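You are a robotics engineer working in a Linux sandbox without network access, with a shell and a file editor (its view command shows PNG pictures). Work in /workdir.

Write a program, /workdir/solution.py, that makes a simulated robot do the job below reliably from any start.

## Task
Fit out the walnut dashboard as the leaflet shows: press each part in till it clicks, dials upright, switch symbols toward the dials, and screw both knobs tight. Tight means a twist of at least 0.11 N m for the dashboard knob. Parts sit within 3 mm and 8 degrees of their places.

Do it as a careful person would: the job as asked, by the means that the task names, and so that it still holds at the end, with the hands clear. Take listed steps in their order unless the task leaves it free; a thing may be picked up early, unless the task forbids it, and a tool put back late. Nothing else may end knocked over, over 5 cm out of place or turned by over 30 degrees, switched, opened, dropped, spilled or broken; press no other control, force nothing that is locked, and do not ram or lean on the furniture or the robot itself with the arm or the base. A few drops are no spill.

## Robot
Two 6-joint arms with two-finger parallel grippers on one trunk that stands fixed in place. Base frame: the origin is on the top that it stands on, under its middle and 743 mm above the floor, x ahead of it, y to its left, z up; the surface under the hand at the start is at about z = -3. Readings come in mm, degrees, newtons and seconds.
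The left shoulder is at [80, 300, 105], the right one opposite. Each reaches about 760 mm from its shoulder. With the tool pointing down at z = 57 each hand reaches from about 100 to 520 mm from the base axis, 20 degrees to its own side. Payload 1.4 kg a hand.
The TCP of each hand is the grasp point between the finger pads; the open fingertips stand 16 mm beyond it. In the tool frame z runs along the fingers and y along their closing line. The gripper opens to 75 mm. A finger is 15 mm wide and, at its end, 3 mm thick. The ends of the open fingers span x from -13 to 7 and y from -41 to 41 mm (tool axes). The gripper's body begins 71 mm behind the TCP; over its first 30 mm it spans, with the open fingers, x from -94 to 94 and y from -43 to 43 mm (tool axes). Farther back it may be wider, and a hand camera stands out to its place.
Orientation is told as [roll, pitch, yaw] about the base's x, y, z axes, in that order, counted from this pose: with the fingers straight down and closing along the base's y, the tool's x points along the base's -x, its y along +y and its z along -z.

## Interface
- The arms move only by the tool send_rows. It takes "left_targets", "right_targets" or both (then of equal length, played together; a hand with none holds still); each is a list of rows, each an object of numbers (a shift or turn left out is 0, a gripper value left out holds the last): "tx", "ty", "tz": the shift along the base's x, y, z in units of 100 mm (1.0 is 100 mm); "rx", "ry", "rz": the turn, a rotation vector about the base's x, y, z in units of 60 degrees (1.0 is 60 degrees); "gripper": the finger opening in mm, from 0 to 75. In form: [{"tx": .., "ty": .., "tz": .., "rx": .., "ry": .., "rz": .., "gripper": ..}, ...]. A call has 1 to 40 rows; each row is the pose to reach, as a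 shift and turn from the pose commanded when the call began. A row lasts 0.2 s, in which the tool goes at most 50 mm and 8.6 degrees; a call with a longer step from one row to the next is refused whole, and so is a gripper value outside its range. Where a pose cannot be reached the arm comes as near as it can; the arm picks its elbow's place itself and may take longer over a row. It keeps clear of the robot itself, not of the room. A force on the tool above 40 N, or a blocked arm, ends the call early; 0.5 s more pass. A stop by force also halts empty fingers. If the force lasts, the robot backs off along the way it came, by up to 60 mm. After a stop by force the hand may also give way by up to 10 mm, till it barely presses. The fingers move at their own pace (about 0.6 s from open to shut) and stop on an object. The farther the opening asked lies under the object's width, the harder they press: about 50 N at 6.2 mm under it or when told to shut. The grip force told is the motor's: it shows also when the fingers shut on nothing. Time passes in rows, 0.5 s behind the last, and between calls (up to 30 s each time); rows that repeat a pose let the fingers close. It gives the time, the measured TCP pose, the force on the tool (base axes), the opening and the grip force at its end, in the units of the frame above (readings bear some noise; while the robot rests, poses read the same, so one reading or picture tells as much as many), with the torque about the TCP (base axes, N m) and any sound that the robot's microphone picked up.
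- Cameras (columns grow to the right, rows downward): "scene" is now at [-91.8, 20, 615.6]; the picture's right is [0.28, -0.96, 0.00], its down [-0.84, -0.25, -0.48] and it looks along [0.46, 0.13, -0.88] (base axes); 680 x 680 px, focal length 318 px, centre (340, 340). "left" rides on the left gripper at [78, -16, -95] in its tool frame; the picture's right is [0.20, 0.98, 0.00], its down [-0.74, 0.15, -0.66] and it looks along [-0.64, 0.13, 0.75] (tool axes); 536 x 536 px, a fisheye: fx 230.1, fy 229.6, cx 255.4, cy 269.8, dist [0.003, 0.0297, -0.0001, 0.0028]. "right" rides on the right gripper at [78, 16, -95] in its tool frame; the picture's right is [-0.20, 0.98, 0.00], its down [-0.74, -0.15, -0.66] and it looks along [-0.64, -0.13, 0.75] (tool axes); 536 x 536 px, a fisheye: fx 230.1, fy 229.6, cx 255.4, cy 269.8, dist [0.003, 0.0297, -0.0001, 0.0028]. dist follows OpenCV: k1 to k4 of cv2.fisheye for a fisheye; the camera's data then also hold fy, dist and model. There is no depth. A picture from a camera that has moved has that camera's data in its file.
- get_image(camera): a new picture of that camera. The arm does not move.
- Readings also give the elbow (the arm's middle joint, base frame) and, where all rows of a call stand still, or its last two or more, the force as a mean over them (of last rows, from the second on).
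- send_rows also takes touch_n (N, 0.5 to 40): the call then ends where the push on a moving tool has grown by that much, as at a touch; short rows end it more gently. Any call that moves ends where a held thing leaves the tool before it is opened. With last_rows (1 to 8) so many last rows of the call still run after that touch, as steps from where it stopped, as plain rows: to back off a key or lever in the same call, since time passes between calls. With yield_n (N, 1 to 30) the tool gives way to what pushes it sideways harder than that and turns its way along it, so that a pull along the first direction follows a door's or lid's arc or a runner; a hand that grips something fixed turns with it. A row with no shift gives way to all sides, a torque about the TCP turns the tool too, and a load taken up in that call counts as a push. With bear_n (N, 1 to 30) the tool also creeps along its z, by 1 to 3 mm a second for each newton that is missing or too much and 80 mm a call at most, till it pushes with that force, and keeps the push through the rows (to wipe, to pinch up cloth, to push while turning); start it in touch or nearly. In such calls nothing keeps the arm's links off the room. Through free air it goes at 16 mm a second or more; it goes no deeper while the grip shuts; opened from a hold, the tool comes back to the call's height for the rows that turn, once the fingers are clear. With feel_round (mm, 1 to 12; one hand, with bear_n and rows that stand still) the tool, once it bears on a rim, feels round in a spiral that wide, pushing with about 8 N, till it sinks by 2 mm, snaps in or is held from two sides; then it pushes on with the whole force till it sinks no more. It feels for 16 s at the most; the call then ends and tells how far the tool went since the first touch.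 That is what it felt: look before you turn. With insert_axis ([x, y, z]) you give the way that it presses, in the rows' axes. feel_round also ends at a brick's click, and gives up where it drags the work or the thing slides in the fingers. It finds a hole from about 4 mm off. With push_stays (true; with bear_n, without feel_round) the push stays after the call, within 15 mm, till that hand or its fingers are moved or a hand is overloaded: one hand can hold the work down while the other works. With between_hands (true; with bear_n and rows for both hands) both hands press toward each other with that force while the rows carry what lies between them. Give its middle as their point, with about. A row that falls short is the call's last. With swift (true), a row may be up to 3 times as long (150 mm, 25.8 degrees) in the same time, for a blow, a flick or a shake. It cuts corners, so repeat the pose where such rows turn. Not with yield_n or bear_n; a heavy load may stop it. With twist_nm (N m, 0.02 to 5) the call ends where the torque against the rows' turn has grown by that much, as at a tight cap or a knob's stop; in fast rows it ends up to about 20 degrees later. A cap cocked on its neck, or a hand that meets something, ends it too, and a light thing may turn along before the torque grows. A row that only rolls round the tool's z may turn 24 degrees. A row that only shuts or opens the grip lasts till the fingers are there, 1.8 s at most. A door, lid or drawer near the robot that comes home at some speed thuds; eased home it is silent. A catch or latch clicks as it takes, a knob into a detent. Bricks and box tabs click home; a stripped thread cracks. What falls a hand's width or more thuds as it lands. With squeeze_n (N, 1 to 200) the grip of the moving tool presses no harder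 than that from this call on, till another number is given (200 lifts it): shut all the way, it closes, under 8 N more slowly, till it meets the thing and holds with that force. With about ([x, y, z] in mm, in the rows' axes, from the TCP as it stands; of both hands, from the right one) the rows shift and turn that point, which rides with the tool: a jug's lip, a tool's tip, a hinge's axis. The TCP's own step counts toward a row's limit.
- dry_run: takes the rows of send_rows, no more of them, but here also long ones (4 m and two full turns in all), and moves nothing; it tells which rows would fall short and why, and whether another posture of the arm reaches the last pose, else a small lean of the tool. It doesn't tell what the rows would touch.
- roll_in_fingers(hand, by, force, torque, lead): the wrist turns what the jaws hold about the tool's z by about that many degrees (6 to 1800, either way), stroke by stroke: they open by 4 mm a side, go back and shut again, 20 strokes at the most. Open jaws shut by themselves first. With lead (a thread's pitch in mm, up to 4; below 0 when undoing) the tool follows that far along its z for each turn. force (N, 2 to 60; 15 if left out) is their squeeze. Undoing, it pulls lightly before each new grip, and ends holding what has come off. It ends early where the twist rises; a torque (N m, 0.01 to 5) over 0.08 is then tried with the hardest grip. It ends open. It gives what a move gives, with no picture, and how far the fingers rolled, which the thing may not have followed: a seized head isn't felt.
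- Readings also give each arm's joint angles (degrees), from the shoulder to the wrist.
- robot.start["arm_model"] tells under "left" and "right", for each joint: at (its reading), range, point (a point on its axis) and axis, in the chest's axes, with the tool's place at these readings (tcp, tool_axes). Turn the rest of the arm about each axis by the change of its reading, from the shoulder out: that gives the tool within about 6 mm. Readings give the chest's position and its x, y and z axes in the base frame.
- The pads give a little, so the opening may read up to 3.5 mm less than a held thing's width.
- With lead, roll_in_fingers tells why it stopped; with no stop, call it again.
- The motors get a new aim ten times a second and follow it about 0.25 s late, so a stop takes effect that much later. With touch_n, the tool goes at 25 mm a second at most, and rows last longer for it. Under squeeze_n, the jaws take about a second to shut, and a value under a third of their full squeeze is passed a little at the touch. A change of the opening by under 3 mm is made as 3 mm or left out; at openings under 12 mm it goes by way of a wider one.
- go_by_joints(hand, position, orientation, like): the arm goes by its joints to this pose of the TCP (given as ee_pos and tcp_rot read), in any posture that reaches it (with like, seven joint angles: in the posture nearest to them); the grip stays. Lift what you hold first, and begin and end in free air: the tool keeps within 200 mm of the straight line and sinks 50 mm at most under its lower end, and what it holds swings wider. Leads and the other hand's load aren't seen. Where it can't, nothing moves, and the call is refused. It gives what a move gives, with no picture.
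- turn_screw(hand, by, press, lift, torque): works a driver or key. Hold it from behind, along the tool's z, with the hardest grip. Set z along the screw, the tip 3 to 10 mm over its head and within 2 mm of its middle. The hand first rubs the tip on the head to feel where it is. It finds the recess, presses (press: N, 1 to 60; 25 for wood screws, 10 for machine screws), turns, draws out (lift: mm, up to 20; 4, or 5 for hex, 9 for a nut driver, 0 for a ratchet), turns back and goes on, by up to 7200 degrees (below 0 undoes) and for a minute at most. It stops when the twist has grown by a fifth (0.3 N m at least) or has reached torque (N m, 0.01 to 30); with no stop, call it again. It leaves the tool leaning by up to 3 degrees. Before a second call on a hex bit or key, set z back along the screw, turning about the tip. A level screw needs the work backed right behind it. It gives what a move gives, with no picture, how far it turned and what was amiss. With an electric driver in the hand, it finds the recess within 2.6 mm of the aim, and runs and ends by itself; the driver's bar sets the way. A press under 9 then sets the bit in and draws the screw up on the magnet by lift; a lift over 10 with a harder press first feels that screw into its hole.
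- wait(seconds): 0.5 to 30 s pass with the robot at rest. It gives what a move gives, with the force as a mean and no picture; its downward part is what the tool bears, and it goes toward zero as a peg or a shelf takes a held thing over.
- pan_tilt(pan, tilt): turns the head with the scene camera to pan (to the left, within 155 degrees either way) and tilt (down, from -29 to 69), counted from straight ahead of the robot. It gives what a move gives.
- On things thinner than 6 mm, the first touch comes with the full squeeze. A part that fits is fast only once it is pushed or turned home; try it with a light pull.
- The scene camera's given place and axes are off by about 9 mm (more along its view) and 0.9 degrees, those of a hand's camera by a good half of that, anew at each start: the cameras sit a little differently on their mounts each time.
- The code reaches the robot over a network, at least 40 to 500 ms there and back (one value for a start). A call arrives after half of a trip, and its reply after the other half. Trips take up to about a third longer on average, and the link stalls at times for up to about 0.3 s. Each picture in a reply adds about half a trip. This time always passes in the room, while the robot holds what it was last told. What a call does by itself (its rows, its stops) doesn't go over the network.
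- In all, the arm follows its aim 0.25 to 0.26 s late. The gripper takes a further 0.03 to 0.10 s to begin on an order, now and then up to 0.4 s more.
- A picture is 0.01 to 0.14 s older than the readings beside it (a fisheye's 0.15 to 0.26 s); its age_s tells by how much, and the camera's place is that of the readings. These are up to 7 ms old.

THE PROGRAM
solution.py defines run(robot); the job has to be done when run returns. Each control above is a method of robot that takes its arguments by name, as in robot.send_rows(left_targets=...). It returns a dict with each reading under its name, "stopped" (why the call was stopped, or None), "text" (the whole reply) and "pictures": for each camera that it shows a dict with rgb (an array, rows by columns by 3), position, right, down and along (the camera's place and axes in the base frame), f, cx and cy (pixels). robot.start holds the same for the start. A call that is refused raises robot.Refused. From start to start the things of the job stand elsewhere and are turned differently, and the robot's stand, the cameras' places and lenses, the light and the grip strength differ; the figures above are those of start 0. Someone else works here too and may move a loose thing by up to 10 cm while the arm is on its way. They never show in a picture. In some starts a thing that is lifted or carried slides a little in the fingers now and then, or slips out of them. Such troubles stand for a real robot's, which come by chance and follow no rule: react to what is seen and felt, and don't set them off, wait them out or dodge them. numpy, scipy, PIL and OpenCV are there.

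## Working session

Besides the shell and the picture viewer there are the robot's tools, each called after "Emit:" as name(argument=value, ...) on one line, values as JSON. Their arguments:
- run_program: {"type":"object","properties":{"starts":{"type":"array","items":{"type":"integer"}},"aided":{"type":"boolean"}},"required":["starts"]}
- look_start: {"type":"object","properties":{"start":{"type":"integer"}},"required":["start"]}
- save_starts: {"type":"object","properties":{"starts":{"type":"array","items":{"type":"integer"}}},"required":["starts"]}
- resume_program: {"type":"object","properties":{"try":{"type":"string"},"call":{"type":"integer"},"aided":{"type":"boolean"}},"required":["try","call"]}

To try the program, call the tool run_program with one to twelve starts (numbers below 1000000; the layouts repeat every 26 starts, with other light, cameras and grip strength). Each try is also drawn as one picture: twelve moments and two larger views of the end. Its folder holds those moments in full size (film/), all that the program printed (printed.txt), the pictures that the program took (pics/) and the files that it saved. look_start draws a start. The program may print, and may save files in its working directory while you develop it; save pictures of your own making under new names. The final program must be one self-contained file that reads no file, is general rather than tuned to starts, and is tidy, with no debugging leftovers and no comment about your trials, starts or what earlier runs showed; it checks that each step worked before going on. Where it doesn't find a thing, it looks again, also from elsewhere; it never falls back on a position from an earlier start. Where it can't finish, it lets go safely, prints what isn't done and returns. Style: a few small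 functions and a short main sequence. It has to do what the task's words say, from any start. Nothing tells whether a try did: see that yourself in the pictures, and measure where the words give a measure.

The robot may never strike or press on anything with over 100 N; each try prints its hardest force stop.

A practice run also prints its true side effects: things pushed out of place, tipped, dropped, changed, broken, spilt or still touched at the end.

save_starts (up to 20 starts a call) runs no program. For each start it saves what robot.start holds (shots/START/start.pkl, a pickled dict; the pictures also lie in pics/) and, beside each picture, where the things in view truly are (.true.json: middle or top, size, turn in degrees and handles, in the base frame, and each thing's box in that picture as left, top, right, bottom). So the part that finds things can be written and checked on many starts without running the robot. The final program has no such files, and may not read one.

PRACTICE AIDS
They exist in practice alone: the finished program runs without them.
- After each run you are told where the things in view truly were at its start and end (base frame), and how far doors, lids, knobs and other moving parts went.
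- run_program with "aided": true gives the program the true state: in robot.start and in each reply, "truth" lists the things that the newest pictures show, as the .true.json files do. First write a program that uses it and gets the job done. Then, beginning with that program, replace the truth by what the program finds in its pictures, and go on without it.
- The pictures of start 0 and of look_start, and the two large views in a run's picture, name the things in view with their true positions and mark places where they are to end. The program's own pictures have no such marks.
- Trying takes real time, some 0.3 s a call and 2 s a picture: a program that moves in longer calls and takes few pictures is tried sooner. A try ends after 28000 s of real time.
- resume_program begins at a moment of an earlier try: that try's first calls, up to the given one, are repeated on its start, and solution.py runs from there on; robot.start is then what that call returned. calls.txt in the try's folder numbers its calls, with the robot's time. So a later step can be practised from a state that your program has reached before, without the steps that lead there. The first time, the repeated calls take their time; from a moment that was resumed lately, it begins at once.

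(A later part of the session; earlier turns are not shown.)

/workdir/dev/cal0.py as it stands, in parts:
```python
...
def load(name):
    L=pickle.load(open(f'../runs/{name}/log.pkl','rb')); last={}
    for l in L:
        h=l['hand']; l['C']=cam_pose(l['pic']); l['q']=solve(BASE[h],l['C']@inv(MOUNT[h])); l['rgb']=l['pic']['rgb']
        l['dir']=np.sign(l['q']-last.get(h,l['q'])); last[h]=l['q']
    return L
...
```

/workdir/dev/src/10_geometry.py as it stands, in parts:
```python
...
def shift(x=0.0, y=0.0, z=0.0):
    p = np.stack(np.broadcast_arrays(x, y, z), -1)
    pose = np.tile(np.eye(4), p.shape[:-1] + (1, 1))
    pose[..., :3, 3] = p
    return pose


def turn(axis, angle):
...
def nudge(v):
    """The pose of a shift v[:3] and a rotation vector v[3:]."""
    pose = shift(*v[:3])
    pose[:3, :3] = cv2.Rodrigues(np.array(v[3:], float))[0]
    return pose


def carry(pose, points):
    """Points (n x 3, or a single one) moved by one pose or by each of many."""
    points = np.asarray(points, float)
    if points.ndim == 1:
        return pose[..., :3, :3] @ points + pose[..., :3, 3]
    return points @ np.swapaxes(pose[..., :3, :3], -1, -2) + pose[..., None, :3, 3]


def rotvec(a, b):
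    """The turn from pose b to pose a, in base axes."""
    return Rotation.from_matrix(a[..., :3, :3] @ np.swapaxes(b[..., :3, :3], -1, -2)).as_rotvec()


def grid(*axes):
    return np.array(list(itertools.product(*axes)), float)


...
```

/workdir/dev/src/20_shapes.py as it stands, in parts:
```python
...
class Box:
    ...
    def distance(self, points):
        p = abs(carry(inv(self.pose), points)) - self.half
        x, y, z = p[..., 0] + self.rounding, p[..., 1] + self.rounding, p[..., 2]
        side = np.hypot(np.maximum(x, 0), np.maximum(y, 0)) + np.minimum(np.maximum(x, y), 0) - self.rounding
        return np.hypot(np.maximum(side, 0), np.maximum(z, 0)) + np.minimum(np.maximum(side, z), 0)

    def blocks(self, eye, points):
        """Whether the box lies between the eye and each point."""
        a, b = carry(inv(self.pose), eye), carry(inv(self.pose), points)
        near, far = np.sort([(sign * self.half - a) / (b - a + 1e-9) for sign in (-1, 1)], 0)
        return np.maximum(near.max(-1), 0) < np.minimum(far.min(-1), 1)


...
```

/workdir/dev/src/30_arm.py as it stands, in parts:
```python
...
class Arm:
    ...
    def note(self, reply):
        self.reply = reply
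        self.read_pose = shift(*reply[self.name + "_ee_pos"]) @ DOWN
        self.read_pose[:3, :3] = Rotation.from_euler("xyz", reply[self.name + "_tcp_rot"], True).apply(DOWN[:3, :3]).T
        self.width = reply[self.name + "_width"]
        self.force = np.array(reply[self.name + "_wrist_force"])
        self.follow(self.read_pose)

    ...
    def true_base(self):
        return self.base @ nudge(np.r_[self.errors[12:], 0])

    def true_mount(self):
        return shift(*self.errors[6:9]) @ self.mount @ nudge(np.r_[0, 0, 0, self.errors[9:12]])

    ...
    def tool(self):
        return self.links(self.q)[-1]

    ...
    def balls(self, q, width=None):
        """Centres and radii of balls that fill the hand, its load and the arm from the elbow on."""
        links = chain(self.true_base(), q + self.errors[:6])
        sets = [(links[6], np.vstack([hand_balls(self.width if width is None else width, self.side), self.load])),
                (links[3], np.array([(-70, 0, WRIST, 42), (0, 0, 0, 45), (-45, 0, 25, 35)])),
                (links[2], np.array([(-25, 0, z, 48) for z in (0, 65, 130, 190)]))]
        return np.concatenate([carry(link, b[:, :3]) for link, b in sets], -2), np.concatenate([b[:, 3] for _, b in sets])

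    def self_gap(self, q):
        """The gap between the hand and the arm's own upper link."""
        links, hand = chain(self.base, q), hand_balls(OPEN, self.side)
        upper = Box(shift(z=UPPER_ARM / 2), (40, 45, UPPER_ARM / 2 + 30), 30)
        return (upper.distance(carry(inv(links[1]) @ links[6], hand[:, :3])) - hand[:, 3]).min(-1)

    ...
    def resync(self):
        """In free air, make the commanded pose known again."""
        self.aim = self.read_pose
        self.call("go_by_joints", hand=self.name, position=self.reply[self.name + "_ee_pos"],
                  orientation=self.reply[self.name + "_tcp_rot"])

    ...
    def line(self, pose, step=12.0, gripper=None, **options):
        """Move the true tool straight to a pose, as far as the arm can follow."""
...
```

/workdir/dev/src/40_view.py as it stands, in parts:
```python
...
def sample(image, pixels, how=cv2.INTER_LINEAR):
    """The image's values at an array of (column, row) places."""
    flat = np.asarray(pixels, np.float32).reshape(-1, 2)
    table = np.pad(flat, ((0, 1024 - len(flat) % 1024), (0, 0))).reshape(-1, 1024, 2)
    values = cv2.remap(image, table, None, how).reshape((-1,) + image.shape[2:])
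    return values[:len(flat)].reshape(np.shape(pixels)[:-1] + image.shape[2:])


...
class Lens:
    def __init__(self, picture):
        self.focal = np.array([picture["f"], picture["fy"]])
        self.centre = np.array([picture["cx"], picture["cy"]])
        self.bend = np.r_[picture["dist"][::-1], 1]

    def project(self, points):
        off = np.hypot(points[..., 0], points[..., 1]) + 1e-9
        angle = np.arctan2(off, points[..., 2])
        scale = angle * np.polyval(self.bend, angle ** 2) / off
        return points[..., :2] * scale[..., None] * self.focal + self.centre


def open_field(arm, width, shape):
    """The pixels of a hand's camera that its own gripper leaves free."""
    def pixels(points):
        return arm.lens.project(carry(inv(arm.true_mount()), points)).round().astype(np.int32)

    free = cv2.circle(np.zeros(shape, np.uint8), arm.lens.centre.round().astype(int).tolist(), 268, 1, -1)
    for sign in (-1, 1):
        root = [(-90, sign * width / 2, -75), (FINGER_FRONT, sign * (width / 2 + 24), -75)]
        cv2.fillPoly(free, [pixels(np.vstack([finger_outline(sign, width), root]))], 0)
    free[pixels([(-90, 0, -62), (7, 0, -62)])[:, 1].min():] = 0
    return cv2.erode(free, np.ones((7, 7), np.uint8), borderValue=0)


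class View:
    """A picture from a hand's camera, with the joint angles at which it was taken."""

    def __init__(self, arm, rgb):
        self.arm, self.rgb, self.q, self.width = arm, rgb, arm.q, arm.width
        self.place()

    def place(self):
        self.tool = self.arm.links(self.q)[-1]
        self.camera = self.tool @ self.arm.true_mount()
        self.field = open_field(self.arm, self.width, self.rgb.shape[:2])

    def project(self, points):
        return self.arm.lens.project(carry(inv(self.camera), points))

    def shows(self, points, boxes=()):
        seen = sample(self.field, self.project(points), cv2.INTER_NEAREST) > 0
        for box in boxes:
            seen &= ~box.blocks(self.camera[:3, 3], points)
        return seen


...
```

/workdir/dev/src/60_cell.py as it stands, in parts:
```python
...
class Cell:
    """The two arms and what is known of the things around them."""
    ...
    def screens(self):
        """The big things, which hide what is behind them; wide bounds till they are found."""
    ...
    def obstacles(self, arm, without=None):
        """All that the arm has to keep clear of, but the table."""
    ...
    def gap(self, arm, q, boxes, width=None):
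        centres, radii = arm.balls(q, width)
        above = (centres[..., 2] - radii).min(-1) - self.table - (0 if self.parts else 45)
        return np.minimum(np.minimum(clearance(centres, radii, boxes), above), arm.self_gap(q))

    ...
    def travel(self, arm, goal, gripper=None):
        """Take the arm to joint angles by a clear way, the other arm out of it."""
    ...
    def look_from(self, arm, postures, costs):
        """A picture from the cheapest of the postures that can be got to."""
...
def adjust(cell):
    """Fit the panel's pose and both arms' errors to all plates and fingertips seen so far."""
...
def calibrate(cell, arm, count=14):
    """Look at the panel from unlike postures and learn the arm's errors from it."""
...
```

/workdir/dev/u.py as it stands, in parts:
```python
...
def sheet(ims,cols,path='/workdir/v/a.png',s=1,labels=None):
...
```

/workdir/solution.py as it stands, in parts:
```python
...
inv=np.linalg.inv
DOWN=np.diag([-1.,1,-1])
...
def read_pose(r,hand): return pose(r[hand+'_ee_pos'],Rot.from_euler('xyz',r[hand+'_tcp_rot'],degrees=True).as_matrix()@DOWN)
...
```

```bash
cd /workdir && cat dev/src/60_cell.py dev/u.py dev/cal0.py
```

```text
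# ---------------------------------------------------------------- the workplace

class Cell:
    """The two arms and what is known of the things around them."""

    def __init__(self, robot):
        self.robot = robot
        self.arms = [Arm(robot, "left"), Arm(robot, "right")]
        self.random = np.random.default_rng(0)
        self.panel = shift(320, 0, PANEL_HEIGHT - 4) @ turn(Z, -90 * DEG)  # where the search for it begins
        self.leaflet = None
        self.sightings = {arm: [] for arm in self.arms}
        self.fingertips = {}
        self.parts, self.clutter = [], []

    @property
    def table(self):
        return self.panel[2, 3] - PANEL_HEIGHT

    def screens(self):
        """The big things, which hide what is behind them; wide bounds till they are found."""
        if self.leaflet is None:
            return [Box(shift(320, 0, 40), (140, 480, 55)), Box(shift(700, 0, 140), (190, 480, 140))]
        sheet = self.leaflet @ turn(X, -LEAFLET_LEAN) @ shift(0, 4, LEAFLET_LENGTH / 2)
        return [Box(self.panel @ shift(z=-PANEL_HEIGHT / 2), (*PANEL_HALF, PANEL_HEIGHT / 2 - 0.5)),
                Box(self.panel @ shift(z=6 - PANEL_HEIGHT), (PANEL_HALF[0] + 12, PANEL_HALF[1] + 3, 6)),
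                Box(sheet, (LEAFLET_HALF, 4, LEAFLET_LENGTH / 2))]

    def obstacles(self, arm, without=None):
        """All that the arm has to keep clear of, but the table."""
        boxes = self.screens() + self.clutter + [part.box() for part in self.parts if part is not without]
        boxes += [Box(shift(-140, 0, 400), (130, 70, 400), 60)]  # the head's post
        for each in self.arms:
            boxes += [Box(each.base @ shift(z=-30), (62, 62, 75), 55), Box(each.base @ shift(z=-100), (45, 105, 15))]
            if each is not arm:
                boxes += [Box(shift(*c), [r + 15] * 3, r) for c, r in zip(*each.balls(each.q)) if r > 13]
        if self.leaflet is not None:
            boxes += [Box(self.leaflet @ shift(0, 130, 50), (LEAFLET_HALF, 70, 50))]
            boxes += [Box(self.panel @ shift(*stud, 8), (9, 9, 8), 9) for stud in STUDS]
        return boxes

    def gap(self, arm, q, boxes, width=None):
        centres, radii = arm.balls(q, width)
        above = (centres[..., 2] - radii).min(-1) - self.table - (0 if self.parts else 45)
        return np.minimum(np.minimum(clearance(centres, radii, boxes), above), arm.self_gap(q))

    def route(self, arm, goal, width):
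        """Joint stations of a short clear way to the goal, or None."""
        boxes = self.obstacles(arm)
        ends = np.array([arm.q, goal])
        end_gaps, end_places = self.gap(arm, ends, boxes, width), arm.balls(ends, width)[0]

        def clear(a, b):
            q = np.linspace(a, b, int(abs(b - a).max() / (2 * DEG)) + 3)
            away = norm(arm.balls(q, width)[0][:, None] - end_places, axis=-1).max(-1)
            return (self.gap(arm, q, boxes, width) > np.minimum(20, (end_gaps - 2 + away / 10).min(1))).all()

        if clear(*ends):
            return [goal]
        for spread in np.repeat(np.linspace(0.05, 0.9, 15), 12):
            lift = spread * np.array([0, -0.6, -0.3, 0.3, 0, 0])
            vias = ends + lift + self.random.normal(0, spread * np.array([0.2, 0.4, 0.4, 0.5, 0.5, 0.5]), (2, 6))
            vias = np.clip(vias, np.maximum(LOW + 4 * DEG, [-9, -9, ELBOW_BEND + 14 * DEG, -9, -9, -9]), HIGH - 4 * DEG)
            if clear(ends[0], vias[0]) and clear(vias[1], goal) and clear(*vias):
                return [*vias, goal]
        return None

    def travel(self, arm, goal, gripper=None):
        """Take the arm to joint angles by a clear way, the other arm out of it."""
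        for other in self.arms:
            if other is not arm and goal is not arm.rest and abs(other.q - other.rest).max() > 5 * DEG:
                self.travel(other, other.rest)
        stations = self.route(arm, goal, max(arm.width, gripper or 0))
        if stations is None:
            raise Setback("no clear way")
        arm.sweep(stations, gripper)

    def snap(self, arm):
        picture = self.robot.get_image(camera=arm.name)["pictures"][arm.name]
        arm.follow(camera_pose(picture) @ inv(arm.mount))
        return View(arm, picture["rgb"])

    def viewpoints(self, arm, target, distances, count=6000):
        """Clear postures that show the target, with the camera's offset from it in each."""
        q = self.random.uniform(LOW, HIGH, (count, 6))
        q[:, 0] = np.arctan2(*(target - arm.base[:3, 3])[1::-1]) + self.random.uniform(-0.6, 0.6, count)
        q[:, 1:4] = self.random.uniform(110 * DEG, 215 * DEG, (count, 1)) / 3
        cameras = chain(arm.base, q)[-1] @ arm.true_mount()
        sight = self.random.uniform([-0.4, -0.65, 1], [0.4, -0.25, 1], (count, 3))
        sight *= (self.random.uniform(*distances, count) / norm(sight, axis=1))[:, None]
        offsets = -np.einsum("nij,nj->ni", cameras[:, :3, :3], sight)
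        cameras[:, :3, 3] = target + offsets
        q = arm.joints(cameras @ inv(arm.true_mount()), 4 * DEG)
        keep = np.isfinite(q[:, 0]) & (offsets[:, 2] > 0.4 * norm(offsets, axis=1))
        for box in self.screens() if self.leaflet is not None else []:
            keep &= ~box.blocks(target + [0, 0, 2], target + offsets)
        keep[keep] = self.gap(arm, q[keep], self.obstacles(arm), OPEN) > 20
        return q[keep], offsets[keep]

    def look_from(self, arm, postures, costs):
        """A picture from the cheapest of the postures that can be got to."""
        for i in np.argsort(costs)[:3]:
            try:
                self.travel(arm, postures[i], OPEN)
            except Setback:
                continue
            arm.call("wait", seconds=0.5)
            return self.snap(arm)
        return None

    def look_at(self, target, distances):
        """A picture of a place from above, by the arm that has the better view of it."""
        options = []
        for arm in self.arms:
            q, offsets = self.viewpoints(arm, target, distances)
            if len(q):
                far = norm(offsets, axis=1)
                costs = far / distances[0] - 3 * offsets[:, 2] / far + 0.15 * abs(q - arm.q).max(1)
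                options.append((arm, q, costs + norm(target - arm.base[:3, 3]) / 500))
        return self.look_from(*min(options, key=lambda option: option[2].min())) if options else None


# ---------------------------------------------------------------- calibration

def sight_labels(cell, view, known):
    """Record the name plates in a view. known: the panel's place is good to some millimetres."""
    points = find_labels(view, cell.panel, (260, 120) if known else (520, 220))
    misses = norm(points[:, None] - LABELS, axis=-1)
    names = np.where(misses.min(1) < 8, misses.argmin(1), -1) if known else name_labels(points)
    points, names = points[names >= 0], names[names >= 0]
    if len(names):
        pixels = view.project(carry(cell.panel, points))
        cell.sightings[view.arm].append((view.q + view.arm.sag(view.q), LABELS[names], pixels))
    return len(names)


def adjust(cell):
    """Fit the panel's pose and both arms' errors to all plates and fingertips seen so far."""
    def misfit(values):
        cell.panel = shift(*values[:3]) @ turn(Z, values[3] * DEG)
        misses = [0.5 * values[4:], [(values[2] - PANEL_HEIGHT + 4) / 10]]
        for arm, errors in zip(cell.arms, values[4:].reshape(2, -1)):
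            arm.errors = errors * ERROR_SPREAD
            if cell.sightings[arm]:
                q, plates, pixels = zip(*cell.sightings[arm])
                panels = inv(chain(arm.true_base(), np.array(q))[-1] @ arm.true_mount()) @ cell.panel
                misses.append(arm.lens.project(np.vstack(list(map(carry, panels, plates)))) - np.vstack(pixels))
            if arm in cell.fingertips:
                tips, pixels = cell.fingertips[arm]
                misses.append((arm.lens.project(carry(inv(arm.true_mount()), tips)) - pixels) * FINGERTIP_WEIGHT)
        return np.concatenate([np.ravel(miss) for miss in misses])

    start = np.r_[cell.panel[:3, 3], np.arctan2(*cell.panel[1::-1, 0]) / DEG,
                  np.ravel([arm.errors / ERROR_SPREAD for arm in cell.arms])]
    return misfit(optimize.least_squares(misfit, start, loss="soft_l1", max_nfev=60).x)


def calibrate(cell, arm, count=14):
    """Look at the panel from unlike postures and learn the arm's errors from it."""
    views = []
    while len(cell.sightings[arm]) < count:
        if len(views) > 3 * count:
            raise Setback("the dashboard was not found")
        done = len(cell.sightings[arm])
        nearest = np.clip(carry(inv(cell.panel), arm.base[:3, 3])[0], -60, 60)
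        target = carry(cell.panel, [nearest + cell.random.uniform(-60, 60), -25, 0])
        q, offsets = cell.viewpoints(arm, target, (200, 260) if done < 2 else (125, 220))
        steep = offsets[:, 2] / norm(offsets, axis=1)
        novelty = np.min([norm((q - view.q) * [2, 2, 2, 1.5, 1.5, 0.7], axis=1) for view in views] or [0 * steep], 0)
        view = cell.look_from(arm, q, 0.15 * abs(q - arm.q).max(1) - novelty - (30 if done < 2 else 2) * steep)
        views.append(view or cell.snap(arm))
        if view and sight_labels(cell, view, done >= 4):
            adjust(cell)
    for _ in range(2):
        cell.fingertips[arm] = find_fingertips(arm, views)
        adjust(cell)
    return views


import cv2, numpy as np
np.set_printoptions(suppress=True,precision=2,linewidth=200)
def sheet(ims,cols,path='/workdir/v/a.png',s=1,labels=None):
    out=[]
    for i,m in enumerate(ims):
        m=np.ascontiguousarray(m)
        if m.dtype!=np.uint8: m=np.clip(m,0,255).astype(np.uint8)
        if m.ndim==2: m=cv2.cvtColor(m,cv2.COLOR_GRAY2RGB)
        m=cv2.resize(m,None,fx=s,fy=s,interpolation=cv2.INTER_AREA if s<1 else cv2.INTER_CUBIC)
        cv2.putText(m,str(labels[i] if labels is not None else i),(3,14),0,.5,(255,255,0),1); out.append(m)
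    H=max(m.shape[0] for m in out);W=max(m.shape[1] for m in out)
    out=[np.pad(m,((0,H-m.shape[0]),(0,W-m.shape[1]),(0,0))) for m in out]
    while len(out)%cols: out.append(out[0]*0)
    cv2.imwrite(path,np.vstack([np.hstack(out[i:i+cols]) for i in range(0,len(out),cols)])[...,::-1])
def plot(x,y,c=None,w=320,h=200,yl=None,t=''):
    im=np.full((h,w,3),255,np.uint8); x=np.asarray(x,float);y=np.asarray(y,float)
    x0,x1=x.min(),x.max()+1e-9; y0,y1=yl or (y.min(),y.max()+1e-9)
    f=lambda a,b:(int(10+(a-x0)/(x1-x0)*(w-20)),int(h-15-(b-y0)/(y1-y0)*(h-30)))
    cv2.line(im,f(x0,0),f(x1,0),(200,200,200)); cv2.rectangle(im,(0,0),(w-1,h-1),(0,0,0))
    for i in range(len(x)): cv2.circle(im,f(x[i],y[i]),2,(255,0,0) if c is not None and c[i]>0 else (0,0,255),-1)
    cv2.putText(im,f'{t} x {x0:.1f}..{x1:.1f} y {y0:.1f}..{y1:.1f}',(3,h-3),0,.4,(0,0,0)); return im
exec(open('/workdir/dev/src/10_geometry.py').read())
import pickle, json, sys
from u import *
BASE={'left':shift(60,300,105),'right':shift(60,-300,105)}
MOUNT={'left':nudge(np.r_[78.3,-17.2,-94.7,DEG*np.array([-34.39,-27.95,74.75])]),'right':nudge(np.r_[77.78,17.2,-94,DEG*np.array([-29.5,-36.2,96.9])])}
LABELS=np.array([(u,17,0) for u in (-114,-38,38,114)]+[(u,-21,0) for u in (-50,0,50)]+[(u,-78,0) for u in (-100,-50,0,50,100)]+[(u,-68,0) for u in (-200,-148,190)],float)
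from kin0 import proj, rays, cam_pose
def ortho(img,C,frame,us,vs):
    G=np.stack(np.broadcast_arrays(us[None],vs[:,None],0),-1)
    return cv2.remap(img,proj(carry(inv(C)@frame,G)).astype(np.float32),None,cv2.INTER_CUBIC)
def peak(p):
    i=int(np.clip(np.argmax(p),1,len(p)-2)); a,b,c=p[i-1:i+2]
    return i+.5*(a-c)/min(a-2*b+c,-1e-9), b
def find_labels(rgb,C,frame,half=(330,170)):
    red=rgb[...,0].astype(np.float32)-rgb[...,2]
    us,vs=np.arange(-half[0],half[0]+1.),np.arange(-half[1],half[1]+1.)
    o=ortho(red,C,frame,us,vs); t=np.pad(np.zeros((7,29),np.float32),((3,3),(6,6)),constant_values=1)
    m=cv2.matchTemplate(o,t,cv2.TM_CCOEFF_NORMED); out=[]
    for i,j in zip(*np.nonzero((m>.7)&(m==ndimage.maximum_filter(m,(11,31))))):
        c=np.array([us[j+20],vs[i+6],0]); s=np.arange(-20,20.1,.25)
        p=ortho(red,C,frame@shift(*c),s,s); e=[]
        for prof in (p[72:89].mean(0),p[:,36:125].mean(1)[50:111]):
            g=ndimage.gaussian_filter1d(prof,3,order=1); n=len(g)//2
            (a,sa),(b,sb)=peak(-g[:n]),peak(g[n:]); e.append(((a+b-n)/8,(b+n-a)/4,min(sa,sb)))
        e=np.array(e); c[:2]+=e[:,0]; uv=proj(carry(inv(C)@frame,c))
        ring=proj(carry(inv(C)@frame,c+grid([-17.5,0,17.5],[-5.5,5.5],[0]))).round().astype(int).clip(0,535)
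        px=rgb[ring[:,1],ring[:,0]].astype(int)
        if abs(e[0,1]/30-1)<.2 and abs(e[1,1]/7.3-1)<.3 and e[:,2].min()>.8 and px[:,0].max()<235 and (px[:,0]-px[:,2]).min()>15: out.append(np.r_[c[:2],uv,e[:,1],e[:,2]])
    return np.array(out).reshape(-1,8)
def match(pts):
    a=pts[:,0]+1j*pts[:,1]; b=LABELS[:,0]+1j*LABELS[:,1]
    if len(a)<5: return None
    i,j,k,l=grid(range(len(a)),range(len(a)),range(15),range(15)).astype(int).T; m=(i!=j)&(k<l); i,j,k,l=i[m],j[m],k[m],l[m]
    s=(b[k]-b[l])/(a[i]-a[j]); m=(abs(s-1)<.3); s,i,k=s[m],i[m],k[m]
    d=abs((s[:,None]*(a-a[i,None])+b[k,None])[...,None]-b); sc=np.maximum(0,1-(d.min(2)/8)**2).sum(1)
    if not len(sc): return None
    d=d[sc.argmax()]; m=d.min(1)<8
    return (pts[m],d.argmin(1)[m]) if m.sum()>=6 else None
AX=[2,1,1,1,0,2]
def grav(q):
    F=chain(np.eye(4),q); M=[(1,1.47,[0,0,130]),(2,.98,[0,0,130]),(3,.47,[0,0,60]),(4,.4,[0,0,35]),(5,.6,[5,0,70])]
    return np.stack([sum((np.cross(carry(F[k],c)-F[j][...,:3,3],[0,0,-9.81*m])*F[j][...,:3,AX[j]]).sum(-1) for k,m,c in M if k>=j)/1000 for j in range(6)],-1)
def load(name):
    L=pickle.load(open(f'../runs/{name}/log.pkl','rb')); last={}
    for l in L:
        h=l['hand']; l['C']=cam_pose(l['pic']); l['q']=solve(BASE[h],l['C']@inv(MOUNT[h])); l['rgb']=l['pic']['rgb']
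        l['dir']=np.sign(l['q']-last.get(h,l['q'])); last[h]=l['q']
    return L
if __name__=='__main__':
    D={}
    for name in ['005_start5','005_start11','006_start5','006_start11']:
        L=load(name); o=[]
        for l in L:
            p=find_labels(l['rgb'],l['C'],shift(310,-100,68)@turn(Z,-90*DEG)); m=match(p)
            print(len(p),0 if m is None else len(m[1]),end='; ')
            if m is not None: o.append((l['hand'],l['q'],l['dir'],m))
        D[name]=o; print(np.vstack([x[3][0] for x in o]).mean(0))
    pickle.dump(D,open('lab.pkl','wb'))
```

View /workdir/start0/pics/000_scene.png

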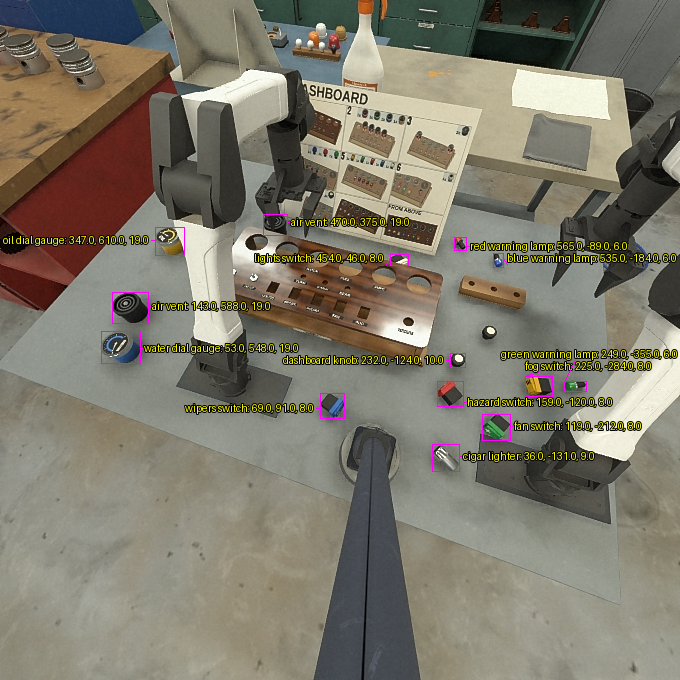

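```bash
cd /workdir && cat dev/leaf.py; cat dev/exp2.py | head -70; cat shots/5/pics/000_scene.true.json | head -c 1500; ls shots/5 shots/5/pics
```

```text
from cal0 import *
o=[]
for st,P in (('start5',shift(320.9,-60.5,70)@turn(Z,-93.62*DEG)),('start11',shift(310.5,-207.3,71)@turn(Z,-89*DEG))):
    C,B,Pt=pickle.load(open(f'ba_005_{st}.pkl','rb')); Ct=pickle.load(open('truecam.pkl','rb'))['005_'+st]; L=load('005_'+st)
    s=norm(Ct[0,:3,3]-Ct[60,:3,3])/norm(C[0,:3,3]-C[60,:3,3]); W=carry(inv(P)@Ct[0],carry(inv(C[0]),Pt)*s)+[0,0,72]
    m=(W[:,1]>200)&(W[:,2]>8)&(W[:,2]<260)&(abs(W[:,0])<200); print(m.sum())
    f=optimize.least_squares(lambda x:W[m,1]-x[0]-x[1]*W[m,0]-x[2]*W[m,2],[220,0,.5],loss='cauchy').x; print(f,np.degrees(np.arctan(f[1:])))
    F=P@shift(0,f[0],-72)@turn(Z,np.arctan(f[1]))@turn(X,90*DEG-np.arctan(f[2]))
    o.append(np.median([ortho(L[i]['rgb'],Ct[i],F,np.arange(-300,300.),np.arange(350,-50.,-1)) for i in range(100) if abs(L[i]['q'][5])>1.5],0))
    o.append(np.median([ortho(L[i]['rgb'],Ct[i],shift(z=P[2,3]-72)@turn(Z,-90*DEG),np.arange(-500,500.),np.arange(250,-150.,-1)) for i in range(100) if abs(L[i]['q'][5])>1.8 and L[i]['Ct' if 0 else 'C'][0,2]<-.1],0))
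sheet(o,2)
HULL=np.array([[x,y,z] for x,y,z in [(0,41,16),(0,-41,16),(96,35,-75),(96,-35,-75),(96,35,-115),(96,-35,-115),(-94,45,-71),(-94,-45,-71),(-94,0,-200)]],float)
def safe(hand,q,zmin=60):
    P=ap(fk(hand,q),HULL)
    over=(P[:,1]>-380)&(P[:,1]<200)&(P[:,0]>160)
    return P[:,2].min()>zmin and not (over&(P[:,2]<110)).any() and not(over&(P[:,0]>500)).any() and np.hypot(P[:,0]-60,abs(P[:,1])-300).min()>130 and P[:,0].min()>0
def run(robot):
    rng=np.random.default_rng(0); log=[]
    arms={h:Arm(robot,h) for h in SIDE}
    X={h:inv(read_pose(robot.start,h))@cam_pose(robot.start['pictures'][h]) for h in SIDE}
    def shot(h,tag):
        p=robot.get_image(camera=h)['pictures'][h]
        r=robot.wait(seconds=.5)
        log.append(dict(hand=h,tag=tag,r=r,pic=p))
    home={h:np.radians([10*SIDE[h],0,90,60,0,0]) for h in SIDE}
    for h,a in arms.items():
        a.sync(pose([*a.cmd[:2,3],140],DOWN)); a.joints(home[h])
    def view(h,c,dist,down,tag,zmin=60,px=90):
        a=arms[h]
        for _ in range(20000):
            R=Rot.random(random_state=rng).as_matrix(); d=R@rays(np.array([255,160])+rng.uniform(-1,1,2)*px*.7)
            if not down(d): continue
            q=ik(h,pose(c-d*dist,R)@inv(X[h]))
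            if not ok(q) or not safe(h,q,zmin): continue
            q0=ik(h,a.cmd)
            if not all(safe(h,q0+(q-q0)*t,min(zmin,55)) for t in np.linspace(0.1,1,15)): continue
            a.joints(q); shot(h,tag); return
        print('no view',tag)
    if robot.start['truth'][0]['centre'][0]==130:
        for h,a in arms.items():
            for k in range(10): view(h,np.array([300,-90+SIDE[h]*80,70]),170+10*k,lambda d:d[2]<-.8,'cal',110)
            a.joints(home[h])
            for t in robot.start['truth']:
                c=np.array(t['centre'])
                if (h=='left' and t['name'] in('water dial gauge','air vent')) or (h=='right' and c[1]<-400 and c[0]<500):
                    for lo,hi in ((.9,1),(.6,.8),(.45,.65),(.45,.65),(.45,.65)): view(h,c,135,lambda d:lo<-d[2]<hi,t)
            a.joints(home[h])
    else:
        a=arms['right']; b=arms['left']
        b.joints(np.radians([-29.0, -37.0, 104.0, 28.0, 28.0, -17.0]))
        C=b.cmd@X['left']
        for g in (75,0):
          for q5 in (0,):
            for q6 in (-112,-85,-60,-30,0,30,60,85,112):
                a.joints(np.radians([47.0, -6.0, 89.0, 56.0, 7.0]+[q6]),g); shot('left','grip')
        a.joints(home['right'],75); b.joints(home['left'])
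        for h,a in arms.items():
            for k in range(10): view(h,np.array([300,-90+SIDE[h]*80,70]),170+10*k,lambda d:d[2]<-.8,'cal',110)
            a.joints(home[h])
        a=arms['right']; q=np.radians([-30,20,85,70,20,30]); a.joints(q)
        def err(): return np.degrees(ik('right',read_pose(a.r,'right'))-q).round(2)
        print('arrive',err())
        for k in range(3): a.r=robot.wait(seconds=1); print('wait',err())
        for d in [.1,.2,.3,.4,.5,.6,.8,1,.8,.6,.4,.2,0,-.2,-.4,-.6,-1,0,0,0]:
            a.send([fk('right',q+np.radians(d))]); print(d,err(),a.r['right_wrist_force'])
        for k in range(4):
            q=q+rng.uniform(-.1,.1,6); a.joints(q); print('arrive',err())
            a.send([fk('right',q+np.radians(d)*(-1)**i) for i,d in enumerate(np.linspace(.8,0,16))]); print('dither',err())
    pickle.dump(log,open('log.pkl','wb'))
{"time_s": 0.0, "things": [{"name": "oil dial gauge", "centre": [130.0, 42.0, 20.0], "size": [58.0, 58.0, 44.0], "yaw": 60.0, "tilt": 0, "foot_top_z": [-2.0, 42.0], "box": [277, 379, 311, 416]}, {"name": "water dial gauge", "centre": [283.0, 306.0, 20.0], "size": [58.0, 58.0, 44.0], "yaw": 33.0, "tilt": 0, "foot_top_z": [-2.0, 42.0], "box": [133, 323, 172, 358]}, {"name": "fuel dial gauge", "centre": [417.0, 265.0, 20.0], "size": [58.0, 58.0, 44.0], "yaw": 86.0, "tilt": 0, "foot_top_z": [-2.0, 42.0], "box": [163, 268, 197, 301]}, {"name": "amps dial gauge", "centre": [472.0, 15.0, 20.0], "size": [58.0, 58.0, 44.0], "yaw": 79.0, "tilt": 0, "foot_top_z": [-2.0, 42.0], "box": [281, 237, 308, 256]}, {"name": "air vent", "centre": [182.0, 211.0, 20.0], "size": [58.0, 58.0, 44.0], "yaw": 103.0, "tilt": 0, "foot_top_z": [-2.0, 42.0], "box": [180, 365, 219, 401]}, {"name": "air vent", "centre": [342.0, 406.0, 20.0], "size":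 [58.0, 58.0, 44.0], "yaw": 40.0, "tilt": 0, "foot_top_z": [-2.0, 42.0], "box": [85, 304, 126, 338]}, {"name": "lights switch", "centre": [287.0, -432.0, 10.0], "size": [25.0, 34.0, 38.0], "yaw": -22.0, "tilt": 84, "foot_top_z": [-4.0, 25.0], "box": [502, 290, 524, 310]}, {"name": "wipers switch", "centre": [175.0, -331.0, 10.0], "size": [25.0, 34.0, 38.0], "yaw": -69.0, "tilt": 84, "foot_top_z": [-4.0, 25.0], "box": [471, 342, 498, 365]}, {"name": "hazard switch", "centre": [313.0, -543.0, 10.0], "size": [25.0, 34.0, 38.0], "yaw": 175.0, "tilt": 84, "foot_top_z": shots/5:
pics
start.pkl

shots/5/pics:
000_left.json
000_left.png
000_left.true.json
000_right.json
000_right.png
000_right.true.json
000_scene.json
000_scene.png
000_scene.true.json
```

```bash
cd /workdir/dev && python -c "
from u import *
sheet([cv2.imread(f'../shots/{i}/pics/000_scene.png')[...,::-1] for i in range(20)],5,s=0.56)
"
```

```text
(no output)
```

View /workdir/v/a.png

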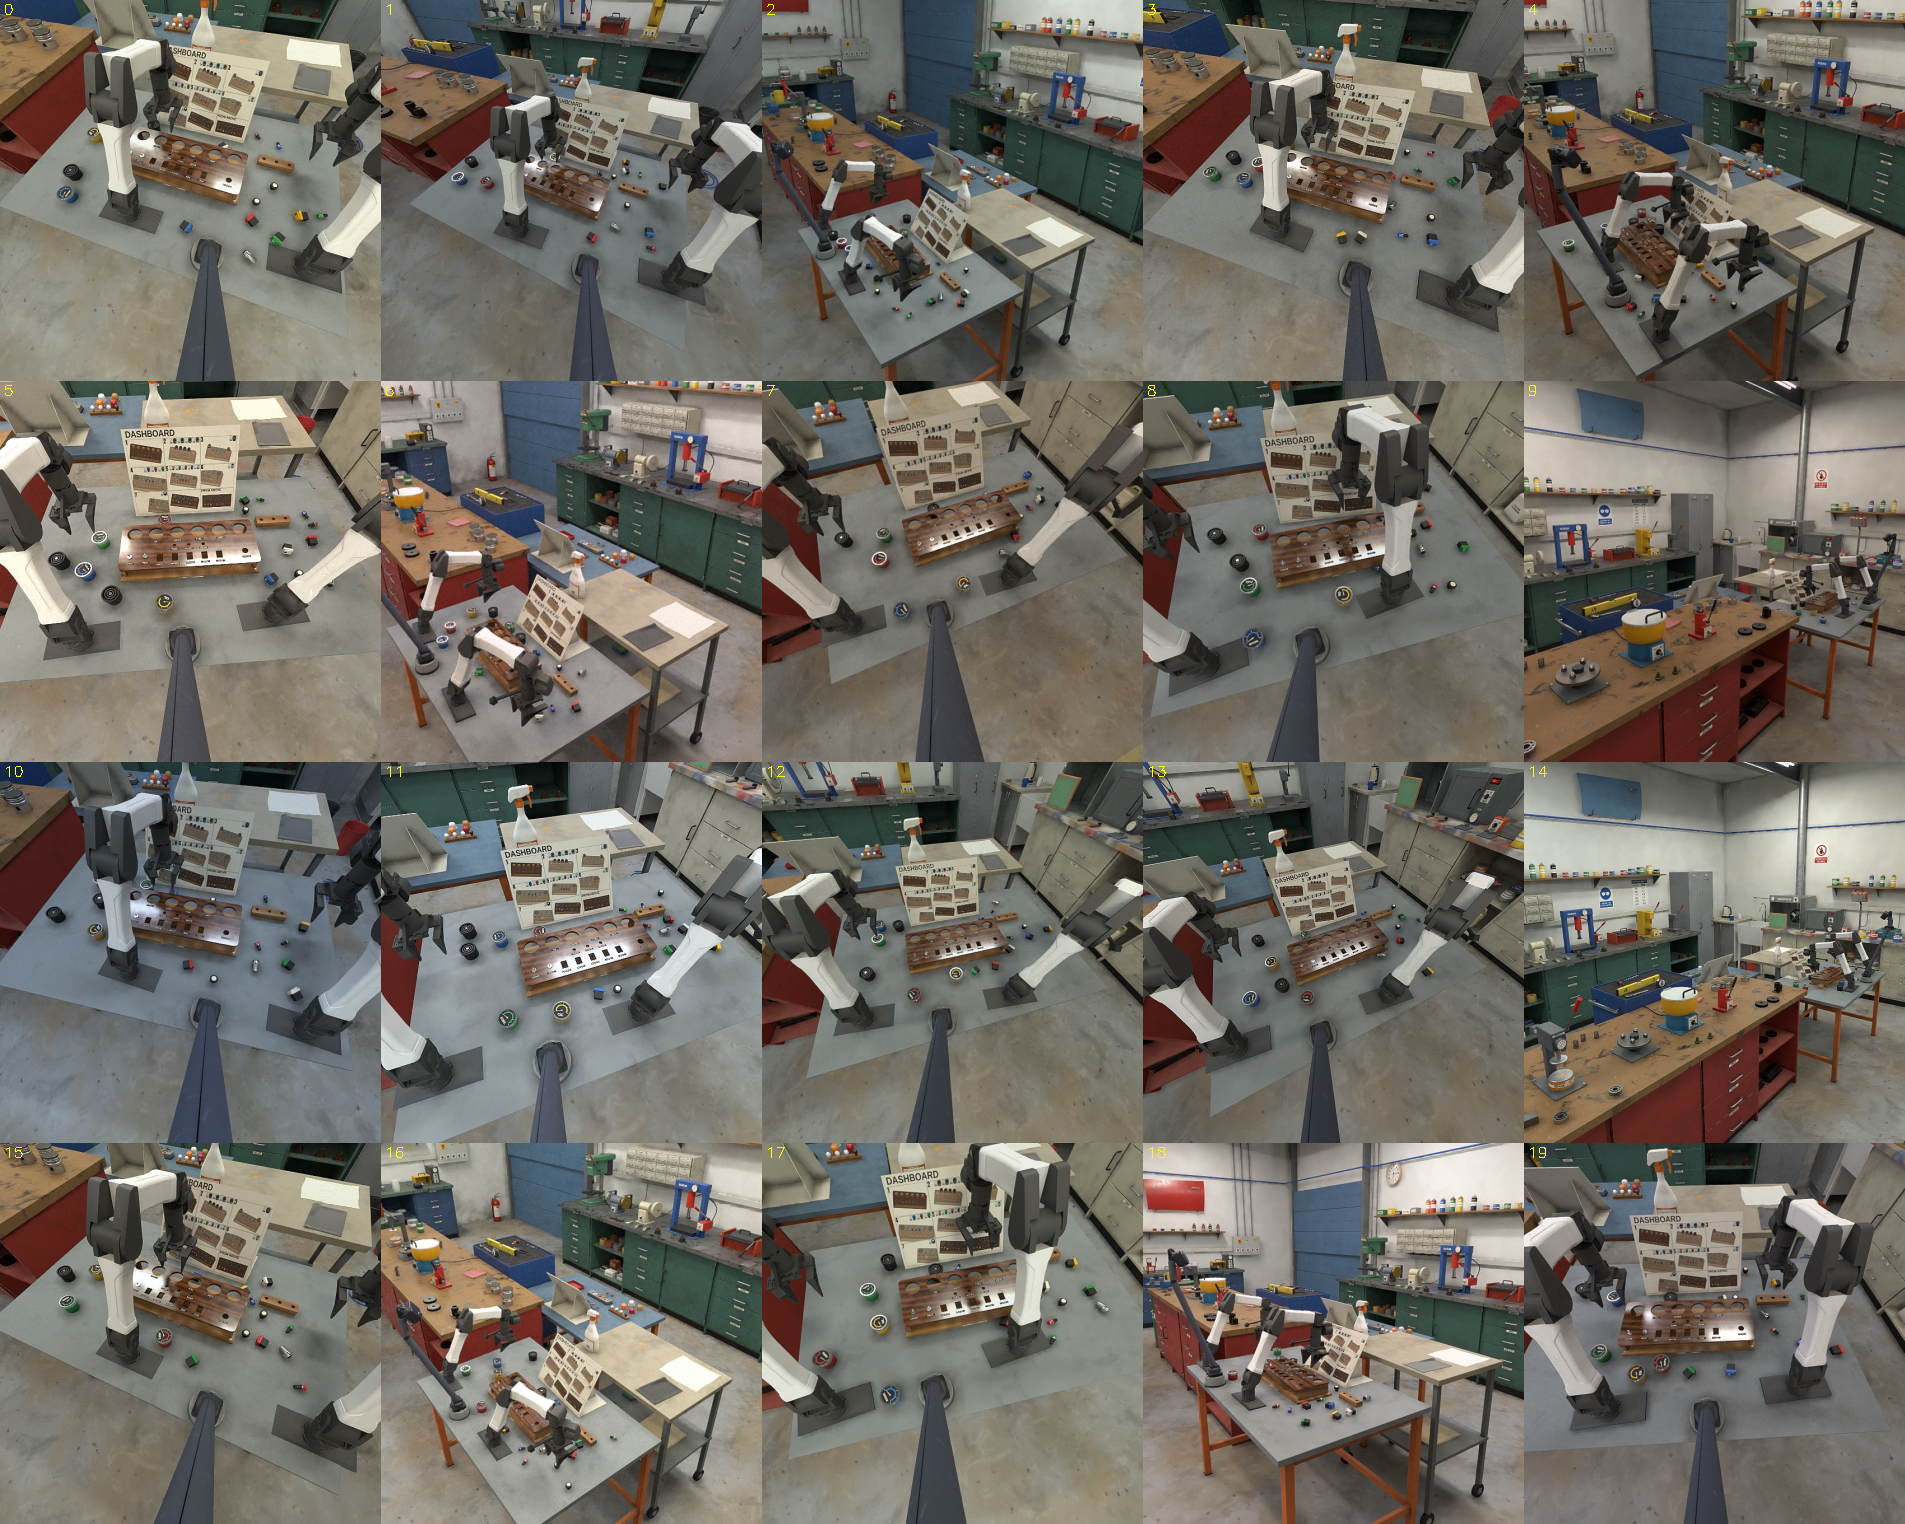

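```bash
cd /workdir/dev && python - <<'EOF'
import re
p='src/30_arm.py'; s=open(p).read()
s=s.replace('''        self.read_pose = shift(*reply[self.name + "_ee_pos"]) @ DOWN
        self.read_pose[:3, :3] = Rotation.from_euler("xyz", reply[self.name + "_tcp_rot"], True).apply(DOWN[:3, :3]).T
''','''        roll, pitch, yaw = DEG * np.array(reply[self.name + "_tcp_rot"])
        self.read_pose = shift(*reply[self.name + "_ee_pos"]) @ turn(Z, yaw) @ turn(Y, pitch) @ turn(X, roll) @ DOWN
''')
s=s.replace('''    def self_gap(self, q):''','''    def boxes(self):
        """Boxes round the shoulder, the upper arm, the forearm and the hand as they stand."""
        links = self.links(self.q)
        return [Box(self.true_base() @ shift(z=-30), (62, 62, 75), 55),
                Box(links[1] @ shift(z=UPPER_ARM / 2), (40, 45, UPPER_ARM / 2 + 30), 30),
                Box(links[2] @ shift(-25, 0, FOREARM / 2), (50, 50, FOREARM / 2 + 45), 30),
                Box(links[6] @ shift(0, 0, -110), (115, 60, 126), 30)]

    def self_gap(self, q):''')
open(p,'w').write(s)
p='src/60_cell.py'; s=open(p).read()
s=s.replace('''            boxes += [Box(each.base @ shift(z=-30), (62, 62, 75), 55), Box(each.base @ shift(z=-100), (45, 105, 15))]
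            if each is not arm:
                boxes += [Box(shift(*c), [r + 15] * 3, r) for c, r in zip(*each.balls(each.q)) if r > 13]
''','''            boxes += each.boxes()[:1 if each is arm else None] + [Box(each.base @ shift(z=-105), (48, 114, 10))]
''')
s=s.replace('''        return View(arm, picture["rgb"])
''','''        links = [box for each in self.arms for box in each.boxes()[:2 if each is arm else None]]
        return View(arm, picture["rgb"], links + (self.screens() if self.leaflet is not None else []))
''')
s+='''def survey(cell):
    """Pictures from high up that together show every reachable spot of the table twice."""
    spots = grid(np.arange(-75, 700, 30), np.arange(-780, 781, 30), [cell.table + 10])
    solid = cell.screens() + [arm.boxes()[0] for arm in cell.arms]
    reach = np.min([norm((spots - arm.base[:3, 3])[:, :2], axis=1) for arm in cell.arms], 0)
    spots = spots[(reach < 660) & (np.min([box.distance(spots) for box in solid], 0) > 20)]
    need, views = np.full(len(spots), 2), []
    for arm in cell.arms[::-1]:
        q = cell.random.uniform(LOW + 4 * DEG, HIGH - 4 * DEG, (60000, 6))
        cameras = arm.links(q)[-1] @ arm.true_mount()
        keep = ((abs(cameras[:, 2, 3] - 360) < 70) & (cameras[:, 2, :3] @ [0, -0.34, 0.94] < -0.87)
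                & (q[:, 2] > ELBOW_BEND + 15 * DEG) & (abs(q[:, 0]) < 95 * DEG) & (q[:, 1] > -45 * DEG))
        keep[keep] = cell.gap(arm, q[keep], cell.obstacles(arm), OPEN) > 40
        q, cameras = q[keep][:500], cameras[keep][:500]
        field, covers = open_field(arm, OPEN), []
        for camera in cameras:
            eye = camera[:3, 3]
            seen = sample(field, arm.lens.project(carry(inv(camera), spots)), cv2.INTER_NEAREST) > 0
            seen &= (norm(spots - eye, axis=1) < 480) & ~np.any([box.blocks(eye, spots) for box in solid], 0)
            covers.append(seen)
        covers, own = np.array(covers), spots[:, 1] * arm.side > -60
        for _ in range(12):
            gain = covers @ (own * np.maximum(need, 0) ** 2)
            view = gain.max() > 24 and cell.look_from(arm, q, -gain / (6 + abs(q - arm.q).max(1)))
            if view:
                views.append(view)
                need = need - covers[norm(q - view.q, axis=1).argmin()]
                covers[norm(cameras[:, :3, 3] - view.camera[:3, 3], axis=1) < 100] = False
    return views


'''
open(p,'w').write(s)
p='src/40_view.py'; s=open(p).read()
s=s.replace('''        self.bend = np.r_[picture["dist"][::-1], 1]
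''','''        self.bend = np.r_[picture["dist"][::-1], 1]
        self.shape = picture["rgb"].shape[:2]
''')
s=s.replace("def open_field(arm, width, shape):","def open_field(arm, width):").replace("np.zeros(shape, np.uint8)","np.zeros(arm.lens.shape, np.uint8)")
s=s.replace('''    def __init__(self, arm, rgb):
        self.arm, self.rgb, self.q, self.width = arm, rgb, arm.q, arm.width
''','''    def __init__(self, arm, rgb, screens):
        self.arm, self.rgb, self.screens, self.q, self.width = arm, rgb, screens, arm.q, arm.width
''')
s=s.replace("open_field(self.arm, self.width, self.rgb.shape[:2])","open_field(self.arm, self.width)")
s=s.replace("        for box in boxes:\n            seen &= ~box","        for box in [*self.screens, *boxes]:\n            seen &= ~box")
open(p,'w').write(s)
EOF
cat > harness.py <<'EOF'
# ---- dev harness
import pickle, time, sys, types, os


class Spy:
    def __init__(self, robot):
        self._r = robot; self.start = robot.start; self.Refused = robot.Refused; self.n = 0; self.log = []; self.truth = robot.start.get('truth'); self.pics = 0

    def __getattr__(self, name):
        f = getattr(self._r, name)
        def g(**k):
            self.n += 1
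            r = f(**k)
            if r.get('truth'): self.truth = r['truth']
            self.pics += name == 'get_image'
            self.log.append((self.n, name, k, {a: b for a, b in r.items() if a != 'pictures'}))
            return r
        return g


class _P(pickle.Pickler):
    def persistent_id(self, o):
        if isinstance(o, Spy): return 'robot'
        if isinstance(o, type) and globals().get(o.__name__) is o and o.__module__ == Spy.__module__: return 'class:' + o.__name__


def dump(o, path):
    with open(path, 'wb') as f: _P(f).dump(o)


def undump(path, robot=None):
    class U(pickle.Unpickler):
        def persistent_load(self, i): return robot if i == 'robot' else globals()[i[6:]]
    with open(path, 'rb') as f: return U(f).load()
np.set_printoptions(suppress=True, precision=2, linewidth=200)
EOF
cat > build.sh <<'EOF'
#!/bin/bash
# build.sh main.py : dev build
cd /workdir/dev; cat src/*.py harness.py "$@" > ../solution.py; python -m py_compile ../solution.py && wc -l ../solution.py
EOF
chmod +x build.sh
cat > lib.py <<'EOF'
import glob
for _f in sorted(glob.glob('/workdir/dev/src/*.py'))+['/workdir/dev/harness.py']:
    exec(compile(open(_f).read(),_f,'exec'))
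from u import *
import json
EOF
cat > m1.py <<'EOF'
def run(robot):
    robot = Spy(robot); cell = Cell(robot); V = {}
    t0 = time.process_time()
    try:
        for arm in cell.arms:
            arm.resync()
            arm.line(shift(z=135 - arm.tool()[2, 3]) @ arm.tool())
        for arm in cell.arms:
            cell.travel(arm, arm.rest)
        for arm in cell.arms:
            V[arm.name] = calibrate(cell, arm)
            r = adjust(cell)
            print(arm.name, len(V[arm.name]), np.median(abs(r)), robot.n, time.process_time() - t0)
        cell.leaflet = cell.panel @ shift(0, 203, -PANEL_HEIGHT)
        V['survey'] = survey(cell)
        print(len(V['survey']), robot.n, time.process_time() - t0, cell.panel[:3, 3])
        for arm in cell.arms:
            cell.travel(arm, arm.rest)
    finally:
        dump((cell, V, robot.log, robot.start), 'state.pkl')
EOF
cat > fake.py <<'EOF'
# kinematic stand-in for offline smoke tests
from lib import *
class Fake:
    class Refused(Exception): pass
    def __init__(s,n):
        s.start=pickle.load(open(f'/workdir/shots/{n}/start.pkl','rb')); s.r={k:v for k,v in s.start.items() if k!='pictures'}; s.r['stopped']=None; s.r['text']=''; s.rows=0
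        s.P={}
        for h in('left','right'):
            r,p,y=DEG*np.array(s.r[h+'_tcp_rot']); s.P[h]=shift(*s.r[h+'_ee_pos'])@turn(Z,y)@turn(Y,p)@turn(X,r)@DOWN
    def go_by_joints(s,**k): return dict(s.r)
    def wait(s,**k): return dict(s.r)
    def get_image(s,camera): return s.start
    def send_rows(s,**k):
        for h in('left','right'):
            if h+'_targets' in k:
                P0=s.P[h]; last=P0
                for r in k[h+'_targets']:
                    P=nudge(np.r_[0,0,0,np.array([r['rx'],r['ry'],r['rz']])*60*DEG])@P0; P[:3,3]=P0[:3,3]+100*np.array([r['tx'],r['ty'],r['tz']])
                    assert norm((P-last)[:3,3])<50 and norm(rotvec(P,last))<8.6*DEG,(P,last); last=P; s.rows+=1
                    if 'gripper' in r: s.r[h+'_width']=r['gripper']
                s.P[h]=last; s.r[h+'_ee_pos']=last[:3,3].tolist(); s.r[h+'_tcp_rot']=Rotation.from_matrix((last@DOWN)[:3,:3]).as_euler('xyz',True).tolist()
        return dict(s.r)
EOF
python - <<'EOF'
from fake import *
import time
for n in (0,5,11):
    t=time.time(); r=Fake(n); cell=Cell(r)
    for arm in cell.arms:
        print(arm.q/DEG, r.start[arm.name+'_joint angles'] if arm.name+'_joint angles' in r.start else None, arm.base[:3,3])
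        arm.resync(); arm.line(shift(z=135 - arm.tool()[2, 3]) @ arm.tool())
    for arm in cell.arms: cell.travel(arm, arm.rest)
    print(r.rows,time.time()-t)
    cell.leaflet = cell.panel @ shift(0, 203, -PANEL_HEIGHT)
    V=survey(cell); print(len(V),r.rows,time.time()-t)
    print(np.array([v.camera[:3,3] for v in V]).round().T)
EOF
```

```text
[-0.39 25.67 77.87 77.86  0.31 -0.39] [0.4, 25.7, 0.0, 77.8, 77.8, 89.7, 0.4] [ 60. 300. 105.]
[ 0.46 26.07 73.79 81.33 -0.31  0.36] [0.5, 26.0, 0.0, 73.8, 81.3, 89.7, 0.3] [  60. -300.  105.]
25 0.017310380935668945Traceback (most recent call last):
  File "<stdin>", line 11, in <module>
  File "/workdir/dev/src/60_cell.py", line 202, in survey
    view = gain.max() > 24 and cell.look_from(arm, q, -gain / (6 + abs(q - arm.q).max(1)))
                               ~~~~~~~~~~~~~~^^^^^^^^^^^^^^^^^^^^^^^^^^^^^^^^^^^^^^^^^^^^^
  File "/workdir/dev/src/60_cell.py", line 103, in look_from
    self.travel(arm, postures[i], OPEN)
    ~~~~~~~~~~~^^^^^^^^^^^^^^^^^^^^^^^^
  File "/workdir/dev/src/60_cell.py", line 74, in travel
    arm.sweep(stations, gripper)
    ~~~~~~~~~^^^^^^^^^^^^^^^^^^^
  File "/workdir/dev/src/30_arm.py", line 138, in sweep
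    if not self.send(rows, gripper):
           ~~~~~~~~~^^^^^^^^^^^^^^^
  File "/workdir/dev/src/30_arm.py", line 114, in send
    reply = self.call("send_rows", **{self.name + "_targets": rows}, **options)
  File "/workdir/dev/src/30_arm.py", line 99, in call
    reply = getattr(self.robot, control)(**arguments)
  File "/workdir/dev/fake.py", line 19, in send_rows
    assert norm((P-last)[:3,3])<50 and norm(rotvec(P,last))<8.6*DEG,(P,last); last=P; s.rows+=1
           ^^^^^^^^^^^^^^^^^^^^^^^^^^^^^^^^^^^^^^^^^^^^^^^^^^^^^^^^
AssertionError: (array([[  -1.  ,    0.04,   -0.01,  399.99],
       [   0.04,    1.  ,    0.01, -300.67],
       [   0.01,    0.01,   -1.  ,  121.41],
       [   0.  ,    0.  ,    0.  ,    1.  ]]), array([[   0.48,    0.8 ,    0.36,  389.  ],
       [   0.87,   -0.48,   -0.1 , -566.09],
       [   0.1 ,    0.36,   -0.93,  225.9 ],
       [   0.  ,    0.  ,    0.  ,    1.  ]]))
```

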